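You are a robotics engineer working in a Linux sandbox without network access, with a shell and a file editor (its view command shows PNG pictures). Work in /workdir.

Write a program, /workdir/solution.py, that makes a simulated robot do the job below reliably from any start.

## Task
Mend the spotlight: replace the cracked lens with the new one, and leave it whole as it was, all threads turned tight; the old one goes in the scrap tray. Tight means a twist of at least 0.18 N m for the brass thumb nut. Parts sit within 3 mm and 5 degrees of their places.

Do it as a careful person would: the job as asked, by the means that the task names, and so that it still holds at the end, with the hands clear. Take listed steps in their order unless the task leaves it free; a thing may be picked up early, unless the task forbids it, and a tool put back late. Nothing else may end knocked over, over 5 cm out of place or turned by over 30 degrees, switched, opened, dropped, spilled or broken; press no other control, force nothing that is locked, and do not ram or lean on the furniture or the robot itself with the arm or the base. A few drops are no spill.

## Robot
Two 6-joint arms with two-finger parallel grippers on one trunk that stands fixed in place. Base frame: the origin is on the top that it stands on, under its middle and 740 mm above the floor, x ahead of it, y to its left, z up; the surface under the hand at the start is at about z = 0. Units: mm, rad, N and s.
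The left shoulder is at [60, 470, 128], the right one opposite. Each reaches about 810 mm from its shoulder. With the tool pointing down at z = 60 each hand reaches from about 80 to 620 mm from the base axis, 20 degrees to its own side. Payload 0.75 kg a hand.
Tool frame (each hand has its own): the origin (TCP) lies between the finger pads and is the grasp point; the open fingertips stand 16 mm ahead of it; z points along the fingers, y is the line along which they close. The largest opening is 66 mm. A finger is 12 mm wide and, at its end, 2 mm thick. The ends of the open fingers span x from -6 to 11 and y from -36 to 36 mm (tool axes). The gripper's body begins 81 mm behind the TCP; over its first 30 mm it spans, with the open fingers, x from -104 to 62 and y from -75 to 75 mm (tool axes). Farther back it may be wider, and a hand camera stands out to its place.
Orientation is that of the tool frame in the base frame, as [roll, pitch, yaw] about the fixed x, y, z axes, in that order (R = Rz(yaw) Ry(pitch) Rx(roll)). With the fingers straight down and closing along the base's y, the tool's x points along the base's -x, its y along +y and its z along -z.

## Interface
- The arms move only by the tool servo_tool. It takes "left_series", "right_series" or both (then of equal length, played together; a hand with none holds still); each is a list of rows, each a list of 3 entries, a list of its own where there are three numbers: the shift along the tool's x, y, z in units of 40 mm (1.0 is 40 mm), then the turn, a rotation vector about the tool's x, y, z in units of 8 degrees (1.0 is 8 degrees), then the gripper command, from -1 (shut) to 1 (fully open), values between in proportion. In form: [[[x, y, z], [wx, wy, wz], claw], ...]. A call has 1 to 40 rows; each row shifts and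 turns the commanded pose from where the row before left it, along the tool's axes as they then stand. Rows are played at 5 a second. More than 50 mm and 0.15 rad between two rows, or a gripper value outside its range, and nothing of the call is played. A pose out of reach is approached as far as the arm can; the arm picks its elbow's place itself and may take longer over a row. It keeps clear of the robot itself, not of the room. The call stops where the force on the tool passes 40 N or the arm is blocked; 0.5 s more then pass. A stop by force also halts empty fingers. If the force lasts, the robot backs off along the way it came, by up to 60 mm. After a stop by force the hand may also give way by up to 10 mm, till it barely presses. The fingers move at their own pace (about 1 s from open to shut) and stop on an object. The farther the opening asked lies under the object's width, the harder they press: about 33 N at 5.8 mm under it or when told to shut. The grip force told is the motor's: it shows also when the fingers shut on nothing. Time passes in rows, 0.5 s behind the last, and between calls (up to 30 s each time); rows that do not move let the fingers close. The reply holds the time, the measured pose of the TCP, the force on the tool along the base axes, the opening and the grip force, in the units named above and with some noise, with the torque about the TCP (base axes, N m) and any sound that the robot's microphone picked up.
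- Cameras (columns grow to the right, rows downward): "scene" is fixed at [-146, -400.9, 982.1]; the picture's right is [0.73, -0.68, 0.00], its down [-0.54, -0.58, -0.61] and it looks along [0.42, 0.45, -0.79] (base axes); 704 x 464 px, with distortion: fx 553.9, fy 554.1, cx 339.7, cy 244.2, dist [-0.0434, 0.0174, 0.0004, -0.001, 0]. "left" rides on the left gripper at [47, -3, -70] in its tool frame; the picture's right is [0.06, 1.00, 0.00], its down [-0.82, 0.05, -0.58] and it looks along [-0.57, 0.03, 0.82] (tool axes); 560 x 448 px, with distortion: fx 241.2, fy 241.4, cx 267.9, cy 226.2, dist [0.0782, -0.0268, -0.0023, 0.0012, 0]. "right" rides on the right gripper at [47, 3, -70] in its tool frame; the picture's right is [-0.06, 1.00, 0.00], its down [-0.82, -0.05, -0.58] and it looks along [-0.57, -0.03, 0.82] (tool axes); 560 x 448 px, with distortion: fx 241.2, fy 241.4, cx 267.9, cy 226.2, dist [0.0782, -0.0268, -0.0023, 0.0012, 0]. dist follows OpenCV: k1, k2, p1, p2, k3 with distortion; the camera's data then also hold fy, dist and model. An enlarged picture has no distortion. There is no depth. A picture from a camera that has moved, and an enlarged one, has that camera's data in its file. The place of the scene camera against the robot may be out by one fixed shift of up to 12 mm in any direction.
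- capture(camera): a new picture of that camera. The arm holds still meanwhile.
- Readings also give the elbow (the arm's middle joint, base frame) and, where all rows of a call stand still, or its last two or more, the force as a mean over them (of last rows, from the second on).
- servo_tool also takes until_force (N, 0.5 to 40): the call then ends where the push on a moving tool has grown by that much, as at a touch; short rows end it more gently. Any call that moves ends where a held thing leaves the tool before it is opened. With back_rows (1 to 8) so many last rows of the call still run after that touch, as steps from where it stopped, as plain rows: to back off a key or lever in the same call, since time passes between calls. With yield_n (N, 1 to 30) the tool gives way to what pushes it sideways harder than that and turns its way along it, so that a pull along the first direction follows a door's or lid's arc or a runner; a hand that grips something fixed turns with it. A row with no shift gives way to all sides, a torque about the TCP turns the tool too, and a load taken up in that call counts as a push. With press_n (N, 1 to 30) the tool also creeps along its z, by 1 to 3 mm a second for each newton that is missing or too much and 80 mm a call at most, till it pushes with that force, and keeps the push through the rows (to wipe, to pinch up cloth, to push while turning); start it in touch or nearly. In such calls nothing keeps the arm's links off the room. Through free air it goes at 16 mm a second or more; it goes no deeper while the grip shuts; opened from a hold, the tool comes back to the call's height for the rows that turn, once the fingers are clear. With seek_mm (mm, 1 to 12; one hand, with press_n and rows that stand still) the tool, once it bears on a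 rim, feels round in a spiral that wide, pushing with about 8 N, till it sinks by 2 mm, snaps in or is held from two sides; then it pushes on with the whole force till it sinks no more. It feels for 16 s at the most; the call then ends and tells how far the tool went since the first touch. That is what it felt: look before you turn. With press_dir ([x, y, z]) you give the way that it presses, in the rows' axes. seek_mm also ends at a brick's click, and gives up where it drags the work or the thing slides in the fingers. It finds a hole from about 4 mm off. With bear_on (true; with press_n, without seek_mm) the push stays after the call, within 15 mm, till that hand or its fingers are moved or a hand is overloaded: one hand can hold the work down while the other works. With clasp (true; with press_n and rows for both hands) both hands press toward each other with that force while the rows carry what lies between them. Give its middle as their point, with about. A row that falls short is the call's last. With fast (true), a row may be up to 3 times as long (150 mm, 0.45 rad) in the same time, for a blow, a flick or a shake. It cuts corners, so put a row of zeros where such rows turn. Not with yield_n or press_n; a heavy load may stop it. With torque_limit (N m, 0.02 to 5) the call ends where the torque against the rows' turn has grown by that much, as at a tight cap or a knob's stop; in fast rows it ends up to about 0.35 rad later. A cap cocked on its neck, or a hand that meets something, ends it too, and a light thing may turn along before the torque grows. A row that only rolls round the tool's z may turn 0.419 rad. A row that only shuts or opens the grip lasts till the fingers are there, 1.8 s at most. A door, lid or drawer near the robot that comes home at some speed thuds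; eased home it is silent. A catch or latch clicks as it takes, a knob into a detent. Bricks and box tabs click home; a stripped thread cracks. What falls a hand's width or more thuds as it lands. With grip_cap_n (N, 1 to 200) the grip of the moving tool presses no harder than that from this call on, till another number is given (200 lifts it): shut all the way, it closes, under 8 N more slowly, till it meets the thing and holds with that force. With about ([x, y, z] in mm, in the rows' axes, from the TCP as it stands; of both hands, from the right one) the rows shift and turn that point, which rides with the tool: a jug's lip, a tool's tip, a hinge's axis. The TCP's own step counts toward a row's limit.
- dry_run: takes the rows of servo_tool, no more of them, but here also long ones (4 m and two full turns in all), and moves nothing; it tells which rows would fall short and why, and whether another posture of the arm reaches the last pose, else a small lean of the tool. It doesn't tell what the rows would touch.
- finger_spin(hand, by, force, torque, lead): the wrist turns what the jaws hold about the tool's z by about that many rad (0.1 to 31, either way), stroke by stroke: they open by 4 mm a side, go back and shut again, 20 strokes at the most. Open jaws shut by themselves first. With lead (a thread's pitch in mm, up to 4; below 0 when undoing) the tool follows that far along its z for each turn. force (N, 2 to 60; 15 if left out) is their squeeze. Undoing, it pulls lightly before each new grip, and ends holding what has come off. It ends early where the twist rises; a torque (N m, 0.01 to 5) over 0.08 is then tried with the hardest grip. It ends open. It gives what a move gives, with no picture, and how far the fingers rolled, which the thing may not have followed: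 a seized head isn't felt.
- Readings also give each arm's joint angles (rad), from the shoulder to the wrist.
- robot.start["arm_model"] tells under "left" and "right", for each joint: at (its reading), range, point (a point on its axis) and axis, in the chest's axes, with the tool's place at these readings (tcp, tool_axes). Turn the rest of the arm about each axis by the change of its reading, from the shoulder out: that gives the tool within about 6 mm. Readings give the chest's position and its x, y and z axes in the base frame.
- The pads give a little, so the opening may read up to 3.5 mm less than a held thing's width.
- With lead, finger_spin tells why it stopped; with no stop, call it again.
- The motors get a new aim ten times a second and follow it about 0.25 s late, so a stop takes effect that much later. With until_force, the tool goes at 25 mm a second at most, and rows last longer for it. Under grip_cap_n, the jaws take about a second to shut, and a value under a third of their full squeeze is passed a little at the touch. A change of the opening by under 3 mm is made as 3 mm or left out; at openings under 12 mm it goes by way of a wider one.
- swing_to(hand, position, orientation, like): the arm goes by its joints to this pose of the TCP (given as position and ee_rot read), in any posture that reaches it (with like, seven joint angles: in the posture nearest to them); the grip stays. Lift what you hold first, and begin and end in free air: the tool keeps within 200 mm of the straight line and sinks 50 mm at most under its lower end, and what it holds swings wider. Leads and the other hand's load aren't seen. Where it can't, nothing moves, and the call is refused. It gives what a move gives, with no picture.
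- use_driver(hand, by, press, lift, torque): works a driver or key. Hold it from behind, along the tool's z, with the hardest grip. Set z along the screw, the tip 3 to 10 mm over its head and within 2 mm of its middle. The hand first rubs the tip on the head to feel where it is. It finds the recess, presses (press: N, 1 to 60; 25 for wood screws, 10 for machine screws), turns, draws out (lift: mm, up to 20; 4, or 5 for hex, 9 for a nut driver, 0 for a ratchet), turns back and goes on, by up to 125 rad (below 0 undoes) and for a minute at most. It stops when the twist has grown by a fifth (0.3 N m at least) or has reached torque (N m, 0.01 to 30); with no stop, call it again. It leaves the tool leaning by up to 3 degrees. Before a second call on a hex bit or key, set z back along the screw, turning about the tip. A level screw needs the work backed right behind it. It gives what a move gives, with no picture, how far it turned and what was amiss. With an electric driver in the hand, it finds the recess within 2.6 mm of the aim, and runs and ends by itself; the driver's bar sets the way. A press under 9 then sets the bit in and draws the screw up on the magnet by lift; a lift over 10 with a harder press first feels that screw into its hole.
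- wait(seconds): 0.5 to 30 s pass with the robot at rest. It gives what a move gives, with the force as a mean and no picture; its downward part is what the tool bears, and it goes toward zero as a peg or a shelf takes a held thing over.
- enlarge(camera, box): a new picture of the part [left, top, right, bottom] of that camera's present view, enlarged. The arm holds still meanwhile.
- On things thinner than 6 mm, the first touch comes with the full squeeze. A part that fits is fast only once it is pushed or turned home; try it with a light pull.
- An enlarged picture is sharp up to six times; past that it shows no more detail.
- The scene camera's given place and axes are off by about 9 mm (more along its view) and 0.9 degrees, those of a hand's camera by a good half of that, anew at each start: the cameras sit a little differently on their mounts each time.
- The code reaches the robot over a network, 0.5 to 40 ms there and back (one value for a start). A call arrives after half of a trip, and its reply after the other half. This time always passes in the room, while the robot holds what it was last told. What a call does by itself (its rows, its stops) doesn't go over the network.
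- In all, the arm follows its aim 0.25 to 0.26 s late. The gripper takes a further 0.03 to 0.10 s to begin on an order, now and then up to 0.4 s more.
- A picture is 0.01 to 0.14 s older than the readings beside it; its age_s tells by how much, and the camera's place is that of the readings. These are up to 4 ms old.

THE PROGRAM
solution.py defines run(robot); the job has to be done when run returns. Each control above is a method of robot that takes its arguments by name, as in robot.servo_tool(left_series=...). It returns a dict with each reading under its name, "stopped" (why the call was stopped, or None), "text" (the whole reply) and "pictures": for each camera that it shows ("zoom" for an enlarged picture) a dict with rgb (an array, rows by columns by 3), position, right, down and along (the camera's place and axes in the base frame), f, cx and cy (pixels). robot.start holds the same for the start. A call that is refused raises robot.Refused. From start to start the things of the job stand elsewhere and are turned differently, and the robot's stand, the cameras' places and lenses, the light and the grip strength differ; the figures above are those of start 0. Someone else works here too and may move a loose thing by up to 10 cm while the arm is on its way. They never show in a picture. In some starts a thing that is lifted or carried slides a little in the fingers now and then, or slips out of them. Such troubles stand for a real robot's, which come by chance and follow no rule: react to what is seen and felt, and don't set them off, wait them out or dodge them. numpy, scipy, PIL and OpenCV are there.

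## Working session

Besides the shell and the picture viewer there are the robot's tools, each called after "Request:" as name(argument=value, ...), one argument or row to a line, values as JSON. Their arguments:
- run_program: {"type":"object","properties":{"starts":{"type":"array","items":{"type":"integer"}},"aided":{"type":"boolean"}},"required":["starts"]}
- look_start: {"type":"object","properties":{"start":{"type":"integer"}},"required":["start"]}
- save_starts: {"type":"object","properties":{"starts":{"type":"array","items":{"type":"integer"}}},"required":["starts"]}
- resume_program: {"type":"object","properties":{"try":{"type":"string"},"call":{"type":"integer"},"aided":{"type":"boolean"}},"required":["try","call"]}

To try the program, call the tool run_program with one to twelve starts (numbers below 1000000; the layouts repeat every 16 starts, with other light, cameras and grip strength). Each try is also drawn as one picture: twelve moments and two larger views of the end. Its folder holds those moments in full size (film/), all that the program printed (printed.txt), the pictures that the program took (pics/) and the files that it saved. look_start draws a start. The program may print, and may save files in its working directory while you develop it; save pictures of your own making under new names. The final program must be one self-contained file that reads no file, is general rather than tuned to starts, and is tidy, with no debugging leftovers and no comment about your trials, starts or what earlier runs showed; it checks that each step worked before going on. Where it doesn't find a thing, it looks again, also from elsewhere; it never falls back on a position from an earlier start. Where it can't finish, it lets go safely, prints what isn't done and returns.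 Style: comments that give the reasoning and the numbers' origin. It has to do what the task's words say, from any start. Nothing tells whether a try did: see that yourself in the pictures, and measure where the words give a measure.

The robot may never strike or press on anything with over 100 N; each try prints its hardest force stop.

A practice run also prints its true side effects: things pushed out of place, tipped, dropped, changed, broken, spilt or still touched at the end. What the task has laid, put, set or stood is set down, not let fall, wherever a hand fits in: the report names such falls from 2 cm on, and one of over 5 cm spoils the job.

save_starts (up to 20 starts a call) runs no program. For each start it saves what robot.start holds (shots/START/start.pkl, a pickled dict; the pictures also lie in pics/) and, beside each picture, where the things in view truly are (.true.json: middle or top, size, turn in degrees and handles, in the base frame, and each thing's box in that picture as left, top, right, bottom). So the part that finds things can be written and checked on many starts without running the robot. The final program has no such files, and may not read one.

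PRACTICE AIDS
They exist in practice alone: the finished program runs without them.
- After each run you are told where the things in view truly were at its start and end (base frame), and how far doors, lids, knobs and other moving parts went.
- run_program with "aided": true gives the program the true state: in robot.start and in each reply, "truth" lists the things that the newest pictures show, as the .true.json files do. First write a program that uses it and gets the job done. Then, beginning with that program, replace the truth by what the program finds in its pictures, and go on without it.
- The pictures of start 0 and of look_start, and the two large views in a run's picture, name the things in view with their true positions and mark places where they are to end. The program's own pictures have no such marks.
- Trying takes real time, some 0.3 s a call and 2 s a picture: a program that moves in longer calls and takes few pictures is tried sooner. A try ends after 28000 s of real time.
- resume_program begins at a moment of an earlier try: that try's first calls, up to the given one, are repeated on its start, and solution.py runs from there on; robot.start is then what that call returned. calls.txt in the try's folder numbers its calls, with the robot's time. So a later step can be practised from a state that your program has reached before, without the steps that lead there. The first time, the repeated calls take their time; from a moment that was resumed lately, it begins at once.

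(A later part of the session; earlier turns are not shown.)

```bash
cd /workdir/dev; cat src/i_work.py; cat devtools.py y1.py y2.py kview.py
```

```text
# ---------------------------------------------------------------- the work

STROKE = 2 * WOUND
RISE = PITCH * STROKE / (2 * np.pi)     # of a nut in one stroke


class Job(Bench):

    # -- taking things

    def grips(self, arm, part, pose):
        """Ways to hold a part at a pose, each with a cost: leaning and a wound wrist are worse."""
        point = apply(pose, (0, 0, part.grip_z))
        yaws = np.arange(24) * 15 * DEG if part.round else yaw_of(pose) + part.grip_yaw + np.array([0, np.pi])
        grips = []
        for yaw, lean in itertools.product(yaws, (0, -12, 12) if part is self.new_lens else (0,)):
            # It leans about the fingertips, and only so that the pads stay upright.
            tool = hand_down(*point, yaw) @ shift(z=14) @ frame(rot((0, lean * DEG, 0))) @ shift(z=-14)
            if arm.reaches(tool) and arm.reaches(raised(tool, 35)):
                cost = 25 * (lean != 0) + abs(arm.roll_at(tool)) + (0 if part.round or yaw == yaws[0] else 30)
                grips.append((cost, tool))
        return grips

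    def best_grip(self, arm, part, pose):
        """The tool's pose for taking a part that stands at a pose; None if the hand can't get there."""
        grips = self.grips(arm, part, pose)
        if not grips:
            return None
        self.furnish(without=part)
        clear = np.min([self.room.clearance(arm, [raised(tool, up) for _, tool in grips], hand_spheres(part.opening))
                        for up in (0, 30)], axis=0)
        best = np.argmin([cost for cost, _ in grips] + 3 * np.maximum(0, 22 - clear))
        log('  grip', arm.side, part.name, 'clear', round(clear[best]), 'roll', round(arm.roll_at(grips[best][1]), 2), 'lean', lean_of(grips[best][1]) / DEG)  #D
        return grips[best][1] if clear[best] > 0 else None

    def measure(self, arm, part, pose, sigma, others=(), span=0):
        """A close look at a part that should be at a pose: where it is, or None."""
        picture = arm.look(part.corners(pose), 15)
        fit = fit_things(picture, [(part.solids, pose)], part.middle(pose), sigma, WIDE[1:], others, span)
        seen = fit.motion @ pose
        log('  measure', part.name, fit, gap(pose @ shift(z=part.face_z), seen @ shift(z=part.face_z)) * KK)  #D
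        keep('measure ' + part.name, picture, things=[(part.solids, seen)], others=others)  #D
        return seen if fit.score > .35 else None

    def shut_on(self, arm, part, pose):
        arm.grip(0)
        log('  shut', part.name, arm.width, arm.tool[:3, 3])  #D
        if not part.width - 4.5 < arm.width < part.width + 3.5:        # the pads give by up to 3.5 mm
            arm.grip(part.opening)
            raise Mishap(f'the fingers missed the {part.name}')
        arm.load, part.held = part, inv(arm.tool) @ pose
        part.held[1, 3] = 0         # the fingers have centred it
        part.pose, part.seated = None, False

    def pick(self, arm, part):
        """Takes a loose part from the table. Someone may move it, so it is looked at twice on the way down."""
        arm.grip(part.opening if part.opening == OPEN else part.opening + 12)
        grip = self.best_grip(arm, part, part.pose)
        if grip is None:
            raise Mishap(f"the {arm.side} hand can't get at the {part.name}")
        self.travel(arm, next(raised(grip, up) for up in (80, 60, 35) if arm.reaches(raised(grip, up))))
        was, pose = part.pose, self.recognise(arm.look(), part, part.pose[:2, 3], 130)
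        if pose is None:
            self.search(arm, part)
        else:
            part.pose = pose
        if pose is None or np.linalg.norm(pose[:2, 3] - was[:2, 3]) > 15:
            raise Mishap(f'the {part.name} is not where it was')
        grip = (shift(*(pose - was)[:3, 3]) if part.round else pose @ inv(was)) @ grip
        arm.glide(raised(grip, 24), (.8, 1.))
        seen = self.measure(arm, part, pose, six(3., (.7, .7, 2.)))
        if seen is None:
            raise Mishap(f'the {part.name} is not where it was')
        miss = arm.glide(seen @ inv(pose) @ grip)
        log('  at grip', miss * KK)  #D
        self.shut_on(arm, part, seen)
        arm.rise(arm.height + 35)

    def take_off(self, part):
        """Lifts a part straight off the spotlight."""
        arm = self.right
        arm.grip(OPEN)
        hold = part.seat @ hand_down(0, 0, part.grip_z, part.grip_yaw or 0.)
        self.travel(arm, raised(arm.spot @ hold, 45))
        self.sight(arm)
        arm.glide(raised(arm.spot @ hold, 22), (1.,))
        pose = arm.spot @ part.seat
        seen = self.measure(arm, part, pose, six(1.5, (.3, .3, .7)), self.stack(arm.spot))
        if seen is None:
            raise Mishap(f'the {part.name} is not in its place')
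        miss = arm.glide(seen @ inv(part.seat) @ hold)
        log('  at grip', miss * KK)  #D
        self.shut_on(arm, part, seen)
        arm.rise(arm.height + part.depth + 25, 4.)

    def check_hold(self, arm, others=()):
        """A part may slide in the fingers, so its place in them is measured anew."""
        part = arm.load
        seen = self.measure(arm, part, arm.tool @ part.held, six(2., 2.), others)
        if seen is not None:
            part.held = inv(arm.tool) @ seen
        log('  held', part.held[:3, 3], 'tilt', round(180 - tilt_of(part.held), 1), 'w', arm.width)  #D

    # -- putting them down

    def let_go(self, arm, opening):
        arm.nudge(3 * UP)       # only takes the push off
        arm.load = None
        arm.grip(opening)

    def level(self, arm, point, yaw):
        """The tool's pose that has the held part stand upright at a point, with the tool at that yaw."""
        held = arm.load.held
        return upright(*point, yaw_of(hand_down(0, 0, 0, yaw) @ held)) @ inv(held)

    def set_down(self, arm, point, yaw):
        part = arm.load
        self.travel(arm, raised(self.level(arm, point, yaw), 40))
        self.check_hold(arm)
        goal = self.level(arm, point, yaw)
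        arm.glide(raised(goal, 5), (.7, 1.))
        if not arm.sink(goal[2, 3] - 10) or arm.height > goal[2, 3] + 7:
            raise Mishap(f'the {part.name} finds no footing there')
        pose = arm.tool @ part.held
        log('  down', part.name, pose[:3, 3], round(tilt_of(pose), 1))  #D
        self.let_go(arm, min(OPEN, part.width + 20))
        part.pose = upright(*pose[:2, 3], point[2], yaw_of(pose))
        arm.rise(arm.height + 45)

    def free_place(self, arm, wish, arms):
        """A bare place, with a yaw of the tool, where these arms can set the held part down and take it."""
        part = arm.load
        self.furnish()
        spheres = np.vstack([hand_spheres(part.width + 20), load_spheres(part, part.held)])
        places = grid(np.arange(100, 560, 15), np.arange(-560, 160, 15)).reshape(-1, 3)
        for other in arms:
            far = np.linalg.norm(places[:, :2] - other.shoulder[:2], axis=1)
            places = places[(far > 240) & (far < 540)]
        places = places[self.room.distance[self.room.index(places)] > part.size[0] / 2 + 10]
        choices = []
        for yaw in np.arange(-6, 7) * 15 * DEG + arm.bearing(wish):
            tool = self.level(arm, (0, 0, 0), yaw)
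            clear = self.room.clearance(arm, [shift(*place) @ tool for place in places], spheres)
            costs = (np.linalg.norm(places[:, :2] - wish[:2], axis=1) + 12 * np.maximum(0, 32 - clear)
                     + 15 * abs(yaw - arm.bearing(wish)))
            choices.append((costs.min(), clear[costs.argmin()], places[costs.argmin()], yaw))
        _, clear, place, yaw = min(choices, key=lambda choice: choice[0])
        log('  place for', part.name, place, round(yaw, 2), 'clear', round(clear))  #D
        if clear < 5:
            raise Trouble(f'there is no room for the {part.name}')
        return place, yaw

    def park(self, part):
        arm = self.right
        self.set_down(arm, *self.free_place(arm, apply(arm.spot, (-90, -190, 0)), [arm]))

    def scrap(self, part):
        arm, tray = self.right, self.tray
        self.view_from(arm, tray.pose[:2, 3], 170)
        pose = self.recognise(arm.look(), tray, tray.pose[:2, 3], 130)
        if pose is None:
            self.search(arm, tray)
        else:
            tray.pose = pose
        # The fingers open along the tray's length; its floor is 4 mm thick.
        bearing = arm.bearing(tray.pose[:2, 3])
        self.set_down(arm, apply(tray.pose, (0, 0, 4)), bearing + wrap(yaw_of(tray.pose) - bearing, np.pi))

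    # -- putting them in

    def aim_at_seat(self, part, yaw):
        """Measures both the held part and the spotlight's body, and gives the tool's pose for the seat."""
        arm = self.right
        spot = arm.spot
        self.check_hold(arm)
        seat = spot @ part.seat
        picture = arm.look(apply(spot, (0, part.seat[1, 3], DECK_Z + 15)) + corners_of(max(45, part.size[1] / 2)), 5)
        others = self.stack(spot)[1:] + [(part.solids, arm.tool @ part.held)]
        fit = fit_things(picture, [(BODY, spot)], seat[:3, 3], six(1.5, .3), WIDE[2:], others)
        log('  seat', fit, gap(seat, fit.motion @ seat) * KK)  #D
        keep('seat ' + part.name, picture, things=[(BODY, fit.motion @ spot)], others=others)  #D
        seat = fit.motion @ seat if fit.score > .3 else seat
        return self.level(arm, seat[:3, 3], yaw) if part.round else seat @ inv(part.held)

    def put_in(self, part, stop_above=0.):
        """Lowers the held part into its seat, or till it is stop_above it. The joints stick and jump by
        a mm or so, about the play of the parts, so where it catches it is lifted and tried again."""
        arm = self.right
        yaw, entry = 0., part.depth + stop_above
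        seat = arm.spot @ part.seat
        goal = self.level(arm, seat[:3, 3], yaw) if part.round else seat @ inv(part.held)
        self.travel(arm, raised(goal, entry + 24))
        for attempt in range(10):
            goal = self.aim_at_seat(part, yaw)
            miss = arm.glide(raised(goal, entry + 3), (.4, .5, .65, 1.))
            log('  poke', part.name, attempt, miss * KK)  #D
            arm.sink(goal[2, 3] + stop_above - 4)
            miss = gap(arm.tool, goal)
            log('  ended', part.name, miss * KK, arm.force)  #D
            if -miss[2] < stop_above + 2.5:
                return goal
            arm.rise(goal[2, 3] + entry + 28)
        raise Mishap(f"the {part.name} won't go into its place")

    def fit(self, part):
        arm = self.right
        self.put_in(part)
        self.let_go(arm, OPEN)
        part.seated = True
        arm.rise(arm.height + 30)
        pose = arm.spot @ part.seat
        self.measure(arm, part, pose, six(3., 2.), self.stack(arm.spot))

    # -- the nuts

    def unscrew(self, nut):
        """Stroke by stroke, till a light pull takes the nut off."""
        arm = self.right
        arm.grip(nut.opening)
        point = apply(arm.spot @ nut.seat, (0, 0, nut.grip_z))
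        self.travel(arm, raised(arm.rolled(point, WOUND), 45))
        self.sight(arm)
        point = apply(arm.spot @ nut.seat, (0, 0, nut.grip_z))
        miss = arm.glide(arm.rolled(point, WOUND), (.4, .5, .65, 1.))
        for stroke in range(14):
            log('  stroke', stroke, miss * KK)  #D
            arm.grip(0)
            if not nut.width - 4.5 < arm.width < nut.width + 3.5:
                raise Mishap(f'the fingers missed the {nut.name}')
            arm.roll(-STROKE, RISE * UP)
            state(arm, '  turned')  #D
            if (stroke + 1) * RISE > THREAD_TOP - NUT_Z - .2:
                arm.load, nut.held = nut, inv(arm.tool) @ upright(*point - nut.grip_z * UP + RISE * UP)
                before = arm.height
                arm.nudge(9 * UP)
                state(arm, '  pulled')  #D
                if arm.height > before + 2:
                    nut.seated = False
                    arm.rise(arm.height + 30, 5.)
                    return
                arm.load = None
                arm.nudge(-9 * UP)
            arm.grip(nut.opening)
            point[2] += RISE
            arm.roll(STROKE, .6 * miss[:3])
            miss = gap(arm.tool, arm.rolled(point, WOUND))
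        raise Trouble(f"the {nut.name} doesn't come off")


def corners_of(half):
    return np.array(list(itertools.product((-half, half), (-half, half), (0,))))


import pickle, os, time, copy
np.set_printoptions(precision=2,suppress=True,linewidth=250)
LOGF=None;PICS=[];NOW=[0,0.]
KK=np.array([1,1,1,57.3,57.3,57.3])
def log(*a):
    global LOGF
    if LOGF is None: LOGF=open('log.txt','w')
    print(f'[{NOW[0]:4d} {NOW[1]:6.1f}]',*a,file=LOGF,flush=True)
def names(things):
    N={id(globals()[n]):n for n in('BODY','LENS','RETAINER','SHADE','NUT')}
    return [(N[id(s)],p) for s,p in things]
def keep(tag,p,**k):
    for n in('things','others'):
        if n in k:k[n]=names(k[n])
    d=dict(tag=tag,rgb=cv2.imencode('.png',p.rgb)[1],f=p.f,centre=p.centre,dist=p.dist,pose=p.pose,tool=p.tool,q=p.q,free=np.packbits(p.free),call=NOW[0],**k)
    pickle.dump(d,open(f'k{len(PICS):03d}.pkl','wb'));log('      pic',len(PICS),tag);PICS.append(tag)
def state(a,tag=''):
    r=a.reply;s=a.side;log(tag,'tool',a.tool[:3,3],'lean',lean_of(a.tool)[:2]/DEG,'aim-read',gap(a.read,a.aim)[[0,1,2,5]]*KK[[0,1,2,5]],'F',a.force,'M',a.moment,'w',a.width,r[s+'_grip_force'],r['stopped'] or '')
def brief(r):
    return ' | '.join(l for l in r['text'].split('\n') if not l.startswith(('left_','chest','right_','right joints')))
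class Rec:
    """Counts calls, so that a try can be resumed from a checkpoint."""
    def __init__(s,robot,base=None):
        s.robot=robot;s.n=0;s.start=robot.start;s.Refused=robot.Refused;s.now=robot.start
        if base: s.start=pickle.load(open(base+'/start.pkl','rb'))
        pickle.dump(dict(s.start),open('start.pkl','wb'))
    def __getattr__(s,name):
        def f(**k):
            r=getattr(s.robot,name)(**k);s.n+=1;NOW[:]=s.n,r.get('time',NOW[1])
            if r.get('stopped') or any(o in k for o in('seek_mm','press_n','torque_limit')) or 'sound' in r['text'] or 'heard' in r['text']: log('  #',name,{a:b for a,b in k.items() if 'series' not in a},brief(r))
            return r
        return f
SKIP=('robot','reply','chain','view','load','face','colour','solids','room','right','left','body','tray','old_lens','new_lens','retainer','shade','nuts','parts','cells','distance','level')
def plain(o): return {k:v for k,v in o.__dict__.items() if k not in SKIP}
def checkpoint(j,name):
    log('CHECKPOINT',name,'call',j.robot.n)
    P=j.parts+[j.tray]
    pickle.dump(dict(n=j.robot.n,job=plain(j),room=plain(j.room),parts=[plain(p) for p in P],arms=[(plain(a),P.index(a.load) if a.load else None,a.reply) for a in(j.right,j.left)]),open(name+'.ck','wb'))
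def restore(robot,base,name):
    base='/workdir/runs/'+base;R=Rec(robot,base);j=Job(R);d=pickle.load(open(f'{base}/{name}.ck','rb'));P=j.parts+[j.tray]
    j.__dict__.update(d['job']);j.room.__dict__.update(d['room'])
    for p,v in zip(P,d['parts']):p.__dict__.update({k:v[k] for k in v if k in('pose','held','seated') or k not in p.__dict__})
    for a,(v,l,r) in zip((j.right,j.left),d['arms']):a.__dict__.update(v);a.load=None if l is None else P[l];a.take(R.now if a.side+'_position' in R.now else r)
    R.n=d['n'];return j
def where(j,w):
    r=j.robot.capture(camera='scene');log('TRUTH',[(t['name'],t['centre'],t['yaw'],t['tilt']) for t in r.get('truth',[]) if w in t['name'] and 'centre' in t])
def savemap(j,name):
    j.furnish();cv2.imwrite(name+'.png',cv2.resize(cv2.applyColorMap(np.clip(j.room.level[::-1,::-1]*.85,0,255).astype(np.uint8),cv2.COLORMAP_JET),None,fx=3,fy=3,interpolation=cv2.INTER_NEAREST))
def run(robot):
    j=Job(Rec(robot));a=j.right
    j.survey();savemap(j,'map');checkpoint(j,'survey')
    for nut in j.nuts: j.unscrew(nut);j.park(nut);checkpoint(j,nut.name.split()[0])
    for p in (j.shade,j.retainer): j.take_off(p);j.park(p);checkpoint(j,p.name)
    j.take_off(j.old_lens);j.scrap(j.old_lens);checkpoint(j,'bare');savemap(j,'map2')
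    if j.best_grip(a,j.new_lens,j.new_lens.pose) is None: return
    for p in (j.new_lens,j.retainer,j.shade): j.pick(a,p);checkpoint(j,'held'+p.name[:3]);j.fit(p);checkpoint(j,'in'+p.name[:3])
    nut=j.nuts[0];j.pick(a,nut);checkpoint(j,'heldnut');j.put_in(nut,THREAD_TOP-NUT_Z);checkpoint(j,'onstud')
def run(robot):
    j=restore(robot,'021_start2','onstud');a=j.right;nut=j.nuts[0];state(a,'resumed');where(j,'nut')
    point=a.tool[:3,3].copy();total=0;a.load=None
    ang=WOUND-a.roll_at(a.tool);a.roll(ang,-ang/6.28*UP);total+=ang;state(a,f'turned {total/6.283:.2f}');where(j,'nut')
    point[2]-=ang/6.28;miss=np.zeros(6)
    for k in range(8):
        a.grip(34);a.roll(-STROKE,.6*miss[:3]);miss=gap(a.tool,a.rolled(point,-WOUND));log('miss',miss*KK)
        a.grip(0);state(a,'shut')
        if total+STROKE<5.5*6.283:
            a.roll(STROKE,-RISE*UP);total+=STROKE;point[2]-=RISE;state(a,f'turned {total/6.283:.2f}');where(j,'nut')
        else:
            checkpoint(j,f'slow{k}')
            for i in range(36):
                a.roll(.15,-.024*UP);total+=.15;state(a,f'  {total/6.283:.3f} j7 {a.q[5]:.3f}')
                if i%6==5:where(j,'nut')
            point[2]-=RISE
            if total>7*6.283:break
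    a.grip(34);a.rise(220);where(j,'nut')
import sys,pickle,glob,numpy as np,cv2
from mont import mont
import core
from core import *
np.set_printoptions(precision=2,suppress=True,linewidth=220)
core.log=lambda *a:None
core.keep=lambda *a,**k:None
core.KK=KK=np.array([1,1,1,57.3,57.3,57.3])
def kload(run):
    return [pickle.load(open(f,'rb')) for f in sorted(glob.glob(f'/workdir/runs/{run}/k[0-9]*.pkl'))]
def kget(run,i): return pickle.load(open(f'/workdir/runs/{run}/k{i:03d}.pkl','rb'))
def pic(d):
    rgb=d['rgb'] if d['rgb'].ndim==3 else cv2.imdecode(d['rgb'],1)
    p=Picture(dict(rgb=rgb,f=d['f'][0],fy=d['f'][1],cx=d['centre'][0],cy=d['centre'][1],dist=d['dist'],right=d['pose'][:3,0],down=d['pose'][:3,1],along=d['pose'][:3,2],position=d['pose'][:3,3]))
    p.tool=d['tool'];p.q=d['q']
    if 'free' in d:p.free=np.unpackbits(d['free'])[:p.free.size].reshape(p.free.shape)
    return p
def solids(l): return [(getattr(core,n),p) for n,p in l]
def overlay(p,things,gamma=.6,up=1,others=()):
    im=cv2.resize((255*(p.rgb/255.)**gamma).astype(np.uint8),None,fx=up,fy=up,interpolation=cv2.INTER_CUBIC)
    if things:
        for u in p.project(edges_in_view(p,things,others)[:,:3]): cv2.circle(im,tuple(np.round((u+.5)*up-.5).astype(int)),1,(255,0,0),-1)
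    return im
if __name__=='__main__':
    if len(sys.argv)==2: print([(i,k['tag']) for i,k in enumerate(kload(sys.argv[1]))]);sys.exit()
    ims=[]
    for i in sys.argv[3:]:
        run,i=i.split(':') if ':' in i else (sys.argv[1],i)
        d=kget(run,int(i.rstrip('n')));im=overlay(pic(d),[] if i[-1]=='n' else solids(d.get('things',[])),.7,1,solids(d.get('others',[])))
        ims.append(cv2.putText(im,f"{i} {d['tag']}",(5,15),0,.5,(255,255,0)))
    mont(ims,int(sys.argv[2]),'/workdir/pics/a.png')
```

```bash
cd /workdir/dev; cat ba2.py mont.py; ls /workdir/runs | tail -12; python3 kview.py 021_start2; cat /workdir/runs/021_start2/log.txt | grep -v -e ' pic ' -e travel -e sink | cut -c1-150 | head -150
```

```text
from kview import *
np.set_printoptions(precision=2,suppress=True,linewidth=200)
def all_edges(p,things):
    eye=p.pose[:3,3]
    return np.vstack([carried(pose@s.pose,s.edges(apply(inv(pose@s.pose),eye))) for solids,pose in things for s in solids])
def adjust(P,G,free,scene,reaches=(4,3,2,1.5,1.2,1,1,1),sig=2.):
    """P: pictures; G: dict of parameters; scene(G,i)-> things of picture i (world)."""
    G0=dict(G);n=len(free);pose0=[p.pose.copy() for p in P];piv=[np.mean([t[1][:3,3] for t in scene(G,i)],0) for i in range(len(P))]
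    for reach in reaches:
        N=n+6*len(P);A=np.zeros((N,N));b=np.zeros(N);sc=[]
        for i,p in enumerate(P):
            T=scene(G,i);E=all_edges(p,T);ok=p.shows(E[:,:3]);ok[ok]=~hidden(T,p.pose[:3,3],E[ok,:3]);E=E[ok]
            u,t=edge_directions(p,E);off,w,nrm=nearest_edges(p,u,t,reach)
            J=np.zeros((len(E),N))
            for k,name in enumerate(free):
                E2=all_edges(p,scene({**G,name:G[name]+1e-4},i))
                if len(E2)==len(ok):J[:,k]=((p.project(E2[ok,:3])-u)*nrm).sum(1)*1e4
            sl=np.stack([((p.project(E[:,:3]+.01*a)-u)*nrm).sum(1)*100 for a in np.eye(3)],1)
            J[:,n+6*i:n+6*i+6]=np.c_[sl,np.cross(E[:,:3]-piv[i],sl)]
            ww=w/(1+(off/(.6*reach))**2);A+=J.T@(J*ww[:,None]);b+=J.T@(ww*off);sc.append(np.mean(w*np.exp(-.5*(off/.8)**2)))
        A+=np.diag(np.r_[[sig**-2]*n,np.tile(six(3.,2.)**-2,len(P))]);b[:n]-=np.array([G[k]-G0[k] for k in free])/sig**2
        x=np.linalg.solve(A,b)
        for k,name in enumerate(free):G[name]+=x[k]
        for i,p in enumerate(P):
            c=shift(*piv[i]);p.pose=inv(moved(c,x[n+6*i:n+6*i+6])@inv(c))@p.pose
    C=np.sqrt(np.diag(np.linalg.inv(A)))
    print('scores',np.array(sc));print('  '.join(f'{k}={G[k]:.2f}±{C[i]:.2f}' for i,k in enumerate(free)))
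    for i,p in enumerate(P):
        c=shift(*piv[i]);print(i,gap(c,pose0[i]@inv(p.pose)@c)*np.array([1,1,1,57.3,57.3,57.3]))
    return G
def getp(K,i):
    p=pic(K[i])
    if 'width' in K[i]: finger_mask(p,K[i]['width'])
    return p
import sys,pickle,cv2,numpy as np,glob
def load(run):
    return pickle.load(open(glob.glob(f'/workdir/runs/{run}*/log.pkl')[0],'rb'))
def mont(ims,cols,out,gamma=1.0,scale=1.0):
    H=max(i.shape[0] for i in ims);W=max(i.shape[1] for i in ims)
    rows=(len(ims)+cols-1)//cols;M=np.zeros((rows*H,cols*W,3),np.uint8)
    for k,i in enumerate(ims):
        M[k//cols*H:k//cols*H+i.shape[0],k%cols*W:k%cols*W+i.shape[1]]=i
    if gamma!=1:M=(255*(M/255.)**gamma).astype(np.uint8)
    if scale!=1:M=cv2.resize(M,None,fx=scale,fy=scale,interpolation=cv2.INTER_AREA if scale<1 else cv2.INTER_CUBIC)
    cv2.imwrite(out,M[:,:,::-1])
if __name__=='__main__':
    L=load(sys.argv[1]);cols=int(sys.argv[2]);g=float(sys.argv[3]);ims=[]
    for a in sys.argv[4:]:
        k='z' if a[-1]=='z' else 'p';ims.append(L[int(a.rstrip('z'))][k]['rgb'])
    mont(ims,cols,'/workdir/pics/a.png',g)
015_start1
016_start1
017_start1
017_start18
017_start39
018_start1
018_start18
021_start13
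021_start2
021_start5
021_start6
022_start2
[(0, 'fingers'), (1, 'scene'), (2, 'sight'), (3, 'sight'), (4, 'sight'), (5, 'sight'), (6, 'sight'), (7, 'sight'), (8, 'scene'), (9, 'sight'), (10, 'measure right nut'), (11, 'sight'), (12, 'measure left nut'), (13, 'sight'), (14, 'measure shade'), (15, 'measure shade'), (16, 'sight'), (17, 'measure retainer'), (18, 'measure retainer'), (19, 'sight'), (20, 'measure cracked lens'), (21, 'scene'), (22, 'measure cracked lens'), (23, 'rec new lens'), (24, 'measure new lens'), (25, 'measure new lens'), (26, 'seat new lens'), (27, 'measure new lens'), (28, 'rec retainer'), (29, 'measure retainer'), (30, 'measure retainer'), (31, 'seat retainer'), (32, 'measure retainer'), (33, 'rec shade'), (34, 'measure shade'), (35, 'measure shade'), (36, 'seat shade'), (37, 'measure shade'), (38, 'rec right nut'), (39, 'measure right nut'), (40, 'measure right nut'), (41, 'seat right nut')]
[   1    0.0] candidate [331. -97.] fit(0.18 n840)
[   4    6.1] candidate [291. -69.] fit(0.72 n837)
[   7   10.3] fingers right fit(0.98 n118) [ 1.11 -2.18  0.11 -0.51  0.33 -0.49]
[  10   11.7] scene fit(0.69 n874) [ 3.46  4.05 -3.42]
[  13   16.2] sight right fit(0.72 n818) [-0.66 -0.    0.3   0.04 -0.06  0.12]
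[  18   22.5] sight right fit(0.76 n751) [-0.25 -0.2   0.4   0.2   0.35 -0.03]
[  23   31.2] sight right fit(0.75 n644) [ 0.19  0.4  -0.17  0.2  -0.33  0.01]
[  28   37.7] sight right fit(0.77 n717) [-0.82 -0.3  -0.29 -0.1  -0.47  0.12]
[  34   51.4] sight right fit(0.78 n782) [ 0.01  0.16  0.26  0.23  0.16 -0.03]
[  39   60.0] sight right fit(0.74 n797) [ 0.02  0.01 -0.41  0.02 -0.21  0.04]
[  41   61.4] errors [-0.   -0.04 -1.31  0.37  2.54  0.44] [ 1.02  3.97 -0.    0.15] [-0.69  2.72 -0.74  0.21 -0.37  0.34] [281.71 -79.3 ] 0.446272788
[  42   61.4] scene fit(0.69 n874) [ 4.34  3.46 -3.15]
[  42   61.4] survey scrap tray 0.94 [ 438. -334.]
[  42   61.4] survey new lens 1.0 [146.  -4.]
[  42   61.4] CHECKPOINT survey call 42
[  46   95.7] sight right fit(0.77 n370) [-0.19 -0.08  0.17  0.15  0.25 -0.01]
[  50  100.7]   stroke 0 [ 0.14  0.65 -0.46 -0.37  0.24  0.1 ]
[  52  104.9]   turned tool [ 282.13 -138.89  175.59] lean [ 0.59 -0.13] aim-read [ 1.42 -2.32 -3.76  0.39] F [1.3 3.8 1. ] M [ 0.24  0.06 -0.08] w 22
[  54  109.2]   stroke 1 [-0.01  3.01  0.4   0.18  0.1  -0.21]
[  56  113.5]   turned tool [ 279.74 -140.57  175.83] lean [-0.25  0.44] aim-read [ 3.7  -0.33 -3.25  0.29] F [2.2 5.1 3.6] M [-0.06  0.28 -0.13] w 22
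[  58  117.8]   stroke 2 [-0.01  2.04  0.51  0.17 -0.03 -0.44]
[  60  122.3]   turned tool [ 280.69 -139.92  176.72] lean [-0.27  0.34] aim-read [ 2.8   0.87 -3.02  0.52] F [ 0.2  1.4 -0.3] M [ 0.36  0.11 -0.1 ] w
[  62  126.6]   stroke 3 [ 0.42  0.91  0.22  0.16 -0.15 -0.09]
[  64  130.9]   turned tool [ 281.61 -139.07  177.9 ] lean [-0.22  0.22] aim-read [ 1.89  1.2  -3.02  0.52] F [-1.1  1.1  1.4] M [ 0.04 -0.01 -0.14] w
[  66  135.2]   stroke 4 [-0.28  0.04 -0.29  0.29  0.09 -0.13]
[  68  139.7]   turned tool [ 282.35 -138.43  178.96] lean [-0.09 -0.02] aim-read [ 1.44  1.14 -3.09  0.64] F [-0.4  2.3  0.1] M [ 0.19 -0.08 -0.08] w
[  70  144.0]   stroke 5 [ 0.49  0.38 -0.41  0.41 -0.08 -0.66]
[  72  148.4]   turned tool [ 280.82 -139.71  180.27] lean [-0.58  0.35] aim-read [ 2.77  2.47 -3.57  0.53] F [-2.2 -1.4  0.6] M [ 0.16 -0.09 -0.12] w
[  74  153.3]   stroke 6 [ 0.33 -1.   -0.8   0.14 -0.01 -0.41]
[  76  158.0]   turned tool [ 282.73 -138.45  181.92] lean [-0.15 -0.09] aim-read [ 1.17  1.39 -4.73  0.53] F [ 0.6  2.2 -0.4] M [-0.07  0.06 -0.04] w
[  77  159.2]   pulled tool [ 282.24 -139.3   187.49] lean [-0.52  0.15] aim-read [ 1.67  2.29 -1.23  0.02] F [-0.5  0.6 -3.4] M [ 0.15 -0.03 -0.1 ] w
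[  78  161.0]   place for right nut [ 205. -275.    0.] 0.72 clear 32
[  81  170.2]   measure right nut fit(0.51 n54) [ 0.57  0.4  -2.39 -0.66  1.12  0.02]
[  81  170.2]   held [-0.96  0.05 25.47] tilt 1.3 w 22.7
[  86  175.4]   down right nut [ 206.43 -273.97    0.85] 0.3
[  89  179.0] CHECKPOINT right call 89
[  93  189.2] sight right fit(0.71 n572) [-0.13 -0.64 -0.85 -0.17 -0.26 -0.09]
[  97  193.9]   stroke 0 [ 0.37 -0.18 -2.43 -0.32  0.08  0.09]
[  99  198.4]   turned tool [280.53 -20.32 177.13] lean [ 0.41 -0.23] aim-read [-2.13  1.6  -0.89  1.03] F [ 1.9  1.4 -0.5] M [ 0.31  0.08 -0.11] w 24
[ 101  203.1]   stroke 1 [ 1.47  0.15 -1.35 -0.16  0.14 -0.88]
[ 103  207.6]   turned tool [280.72 -20.05 177.44] lean [ 0.53 -0.28] aim-read [-2.1   1.19 -1.86  1.25] F [ 0.6  0.8 -1.1] M [ 0.09  0.09 -0.09] w 22
[ 105  212.0]   stroke 2 [ 0.71  0.14 -1.65 -0.3   0.36 -0.81]
[ 107  216.5]   turned tool [280.29 -20.41 178.59] lean [ 0.57 -0.17] aim-read [-0.82  1.58 -2.87  1.13] F [-1.7 -5.  -4.6] M [ 0.34  0.11 -0.04] w 22
[ 109  221.0]   stroke 3 [ 0.93  0.61 -0.47 -0.25  0.15 -0.96]
[ 111  225.7]   turned tool [280.21 -20.66 178.16] lean [ 0.39 -0.2 ] aim-read [-0.3   1.87 -2.47  1.14] F [-2.6 -6.1 -7.8] M [ 0.41  0.08 -0.07] w 22
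[ 113  230.2]   stroke 4 [ 1.42  1.28 -0.76 -0.07  0.08 -0.8 ]
[ 115  235.0]   turned tool [279.5  -21.16 179.28] lean [ 0.12 -0.07] aim-read [ 0.96  2.74 -2.96  0.69] F [-0.5 -1.5  0.8] M [ 0.36  0.06 -0.11] w 22
[ 117  239.2]   stroke 5 [ 0.78  0.56 -3.1  -0.18  0.32 -0.81]
[ 119  243.5]   turned tool [280.26 -20.5  182.73] lean [ 0.51 -0.17] aim-read [ 1.01  2.9  -6.13  0.91] F [-2.2 -4.8 -0.5] M [ 0.28  0.15 -0.04] w 22
[ 121  247.8]   stroke 6 [ 0.12 -0.2  -2.92 -0.45  0.37 -1.07]
[ 123  252.7]   turned tool [280.62 -20.3  185.17] lean [ 0.49 -0.27] aim-read [ 1.18  3.13 -9.49  0.51] F [-0.6 -1.8 -0.2] M [-0.01  0.08 -0.07] w 22
[ 124  253.8]   pulled tool [280.08 -21.44 192.77] lean [ 0.4  -0.28] aim-read [ 1.78  4.33 -8.09  0.51] F [-4.1 -9.4 -4. ] M [ 0.08 -0.01 -0.05] w 22
[ 125  255.6]   place for left nut [ 145. -245.    0.] 0.46 clear 32
[ 129  268.0]   measure left nut fit(0.56 n53) [ 0.68 -0.38  0.41 -0.11  0.68  0.01]
[ 129  268.0]   held [-0.37  0.15 25.59] tilt 0.4 w 22.7
[ 134  273.4]   down left nut [ 146.36 -244.38    0.21] 0.1
[ 137  277.0] CHECKPOINT left call 137
[ 141  284.4] sight right fit(0.78 n706) [-0.12  0.11  0.4   0.08  0.28  0.09]
[ 144  287.8]   measure shade fit(0.74 n326) [-0.15  0.08  0.14  0.02  0.31  0.1 ]
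[ 147  290.8]   at grip [-0.61  0.31  0.35  0.06 -0.25  0.24]
[ 148  292.2]   shut shade 57.1 [281.83 -80.76 178.4 ]
[ 149  295.0]   place for shade [ 280. -290.    0.] -0.06 clear 32
[ 152  301.0]   measure shade fit(0.76 n323) [ 0.27 -0.01 -0.5   0.04  0.08 -0.02]
[ 152  301.0]   held [ 0.26  0.01 30.18] tilt 0.3 w 57.1
[ 157  306.2]   down shade [ 280.9  -289.87    0.26] 0.3
[ 160  309.6] CHECKPOINT shade call 160
[ 164  318.2] sight right fit(0.85 n360) [-0.17  0.26  0.01 -0.1  -0.4   0.04]
[ 167  321.4]   measure retainer fit(0.91 n104) [-0.01  0.54 -0.09 -0.07  0.03  0.09]
[ 170  324.3]   at grip [-0.08  0.22 -0.93  0.08 -0.19  0.01]
[ 171  325.8]   shut retainer 55.4 [281.04 -79.54 154.61]
[ 172  329.5]   place for retainer [ 100. -170.    0.] 0.99 clear 32
[ 175  335.5]   measure retainer fit(0.87 n157) [ 0.24  0.41 -0.37 -0.13 -0.38 -0.02]
[ 175  335.5]   held [-0.06 -0.14 29.63] tilt 0.3 w 55.4
[ 180  340.7]   down retainer [ 100.52 -168.97    1.02] 0.2
[ 183  344.1] CHECKPOINT retainer call 183
[ 187  349.5] sight right fit(0.83 n449) [ 0.03  0.13  0.07 -0.05  0.36  0.06]
[ 190  352.5]   measure cracked lens fit(0.61 n70) [ 0.2   0.35  0.07 -0.03  0.04 -0.  ]
[ 193  355.6]   at grip [ 0.03 -0.03 -0.36 -0.17  0.17  0.13]
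[ 194  357.1]   shut cracked lens 50.7 [281.14 -80.07 152.79]
[ 199  365.0] scene fit(0.71 n555) [ 3.76  2.93 -0.63]
[ 202  370.4]   recognise scrap tray 0.59 [ 440.29 -336.46]
[ 205  374.9]   measure cracked lens fit(0.44 n114) [-0.94 -0.23  1.1  -0.38 -1.41 -0.02]
[ 205  374.9]   held [ 0.14  0.09 25.96] tilt 1.6 w 50.4
[ 210  380.1]   down cracked lens [ 441.65 -335.29    6.59] 0.6
[ 213  383.5] CHECKPOINT bare call 213
[ 213  383.5]   grip right new lens clear 17 roll 0.08 lean [ 0. -0.  0.]
[ 214  384.6]   grip right new lens clear 17 roll 0.08 lean [ 0. -0.  0.]
[ 217  391.7]   recognise new lens 1.0 fit(0.67 n132) [144.88  -0.23  -3.89]
[ 221  396.5]   measure new lens fit(0.37 n130) [ 0.16 -0.13 -1.08  0.08  0.56  0.01]
[ 224  399.5]   at grip [ 1.63 -0.47  0.02 -0.1  -0.14 -0.18]
[ 225  400.9]   shut new lens 50.1 [143.6   -0.12  26.32]
[ 226  402.5] CHECKPOINT heldnew call 226
[ 229  410.5]   measure new lens fit(0.65 n112) [-0.55  0.19  1.84 -0.39 -0.66  0.01]
[ 229  410.5]   held [ 0.54 -0.13 25.33] tilt 0.9 w 50.1
[ 231  411.6]   seat fit(0.75 n168) [0.05 0.37 0.84 0.07 0.45 0.01]
[ 235  415.1]   poke new lens 0 [ 0.27  0.88 -1.62 -0.25  0.   -0.14]
[ 243  421.0]   ended new lens [-0.38  0.32  0.29 -1.07  0.5  -0.09] [2.5 6.5 9.1]
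[ 248  425.1]   measure new lens fit(0.57 n84) [ 0.22 -0.22 -0.17  0.91 -0.35 -0.  ]
[ 248  425.1] CHECKPOINT innew call 248
[ 249  425.9]   grip right retainer clear 32 roll 0.45 lean [ 0. -0.  0.]
[ 252  431.7]   recognise retainer 0.81 fit(0.83 n177) [ 100.72 -170.24    1.24]
[ 256  436.8]   measure retainer fit(0.89 n174) [-0.05  0.68  1.04  0.19 -0.03  0.08]
[ 259  439.7]   at grip [ 0.71  0.06 -0.04 -0.11  0.05 -0.36]
[ 260  441.1]   shut retainer 55.4 [  99.68 -169.64   30.95]
[ 261  442.7] CHECKPOINT heldret call 261
[ 264  448.2]   measure retainer fit(0.84 n158) [ 0.34  0.59  0.07  0.67  0.28 -0.03]
[ 264  448.2]   held [-1.35 -0.07 29.73] tilt 0.7 w 55.4
[ 266  449.3]   seat fit(0.91 n55) [-0.03  0.71 -0.69 -0.2   0.06 -0.03]
[ 270  452.8]   poke retainer 0 [-0.65 -0.39  2.18  0.11  0.01 -0.34]
[ 288  466.4]   ended retainer [-0.36  0.58 -0.49 -0.21  0.14 -0.38] [2.6 5.6 9.9]
[ 293  470.5]   measure retainer fit(0.92 n102) [ 0.29  0.09 -0.08 -0.02  0.03  0.35]
[ 293  470.5] CHECKPOINT inret call 293
[ 294  471.3]   grip right shade clear 32 roll 0.74 lean [ 0. -0.  0.]
[ 297  479.9]   recognise shade 0.75 fit(0.78 n394) [ 279.83 -292.     -0.5 ]
[ 301  484.9]   measure shade fit(0.82 n370) [0.42 0.77 0.15 0.2  0.21 0.05]
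[ 304  487.9]   at grip [-0.48  0.42 -0.49  0.24 -0.17  0.16]
[ 305  489.3]   shut shade 57.1 [ 280.7  -291.8    31.04]
[ 306  490.9] CHECKPOINT heldsha call 306
[ 309  496.4]   measure shade fit(0.73 n323) [ 0.22  0.17  0.16 -0.03 -0.22 -0.  ]
[ 309  496.4]   held [ 0.23 -0.   30.81] tilt 0.2 w 57.1
[ 311  497.5]   seat fit(0.83 n118) [ 0.12  0.04  0.82 -0.06  0.31  0.07]
[ 315  501.0]   poke shade 0 [ 0.85 -0.31  0.02  0.09 -0.2  -0.06]
[ 325  508.4]   ended shade [ 0.81 -0.36  0.75 -0.45  0.04 -0.19] [2.8 7.4 9.5]
[ 330  512.5]   measure shade fit(0.73 n284) [-0.74  0.51  0.13  0.02  0.36  0.19]
[ 330  512.5] CHECKPOINT insha call 330
[ 331  513.6]   grip right right nut clear 24 roll 0.14 lean [ 0. -0.  0.]
[ 334  518.9]   recognise right nut 0.98 fit(0.75 n93) [ 203.37 -278.51    0.24]
[ 338  523.7]   measure right nut fit(0.51 n85) [-0.24  0.62  1.94  0.41 -0.49  0.  ]
[ 341  526.6]   at grip [-1.19  0.25 -0.03  0.01  0.17  0.15]
[ 342  527.8]   shut right nut 22.7 [ 203.41 -278.17   23.63]
[ 343  529.3] CHECKPOINT heldnut call 343
[ 346  533.9]   measure right nut fit(0.50 n53) [ 0.77  0.76 -0.75 -0.47 -0.43  0.  ]
[ 346  533.9]   held [-0.59 -0.1  22.77] tilt 0.7 w 22.7
[ 348  535.0]   seat fit(0.67 n71) [-0.08  0.4   0.56  0.1   0.22 -0.09]
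[ 352  538.4]   poke right nut 0 [ 0.91 -0.35 -0.9   0.03 -0.17 -0.11]
[ 358  542.9]   ended right nut [ 0.18 -0.12 -5.89 -0.01  0.02 -0.16] [ 0.8  3.6 11.4]
[ 358  542.9] CHECKPOINT onstud call 358
```

View /workdir/start0/pics/000_scene.png

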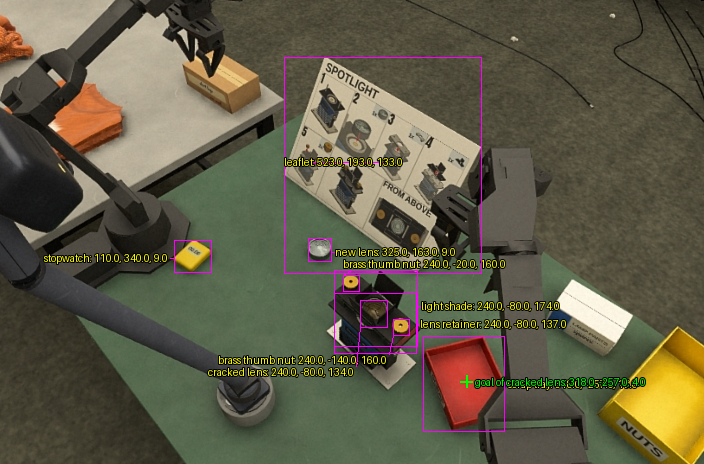

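```bash
cd /workdir/dev; python3 kview.py 021_start2 3 24n 25n 27n 24 25 27 20n 22n 23n
```

```text
(no output)
```

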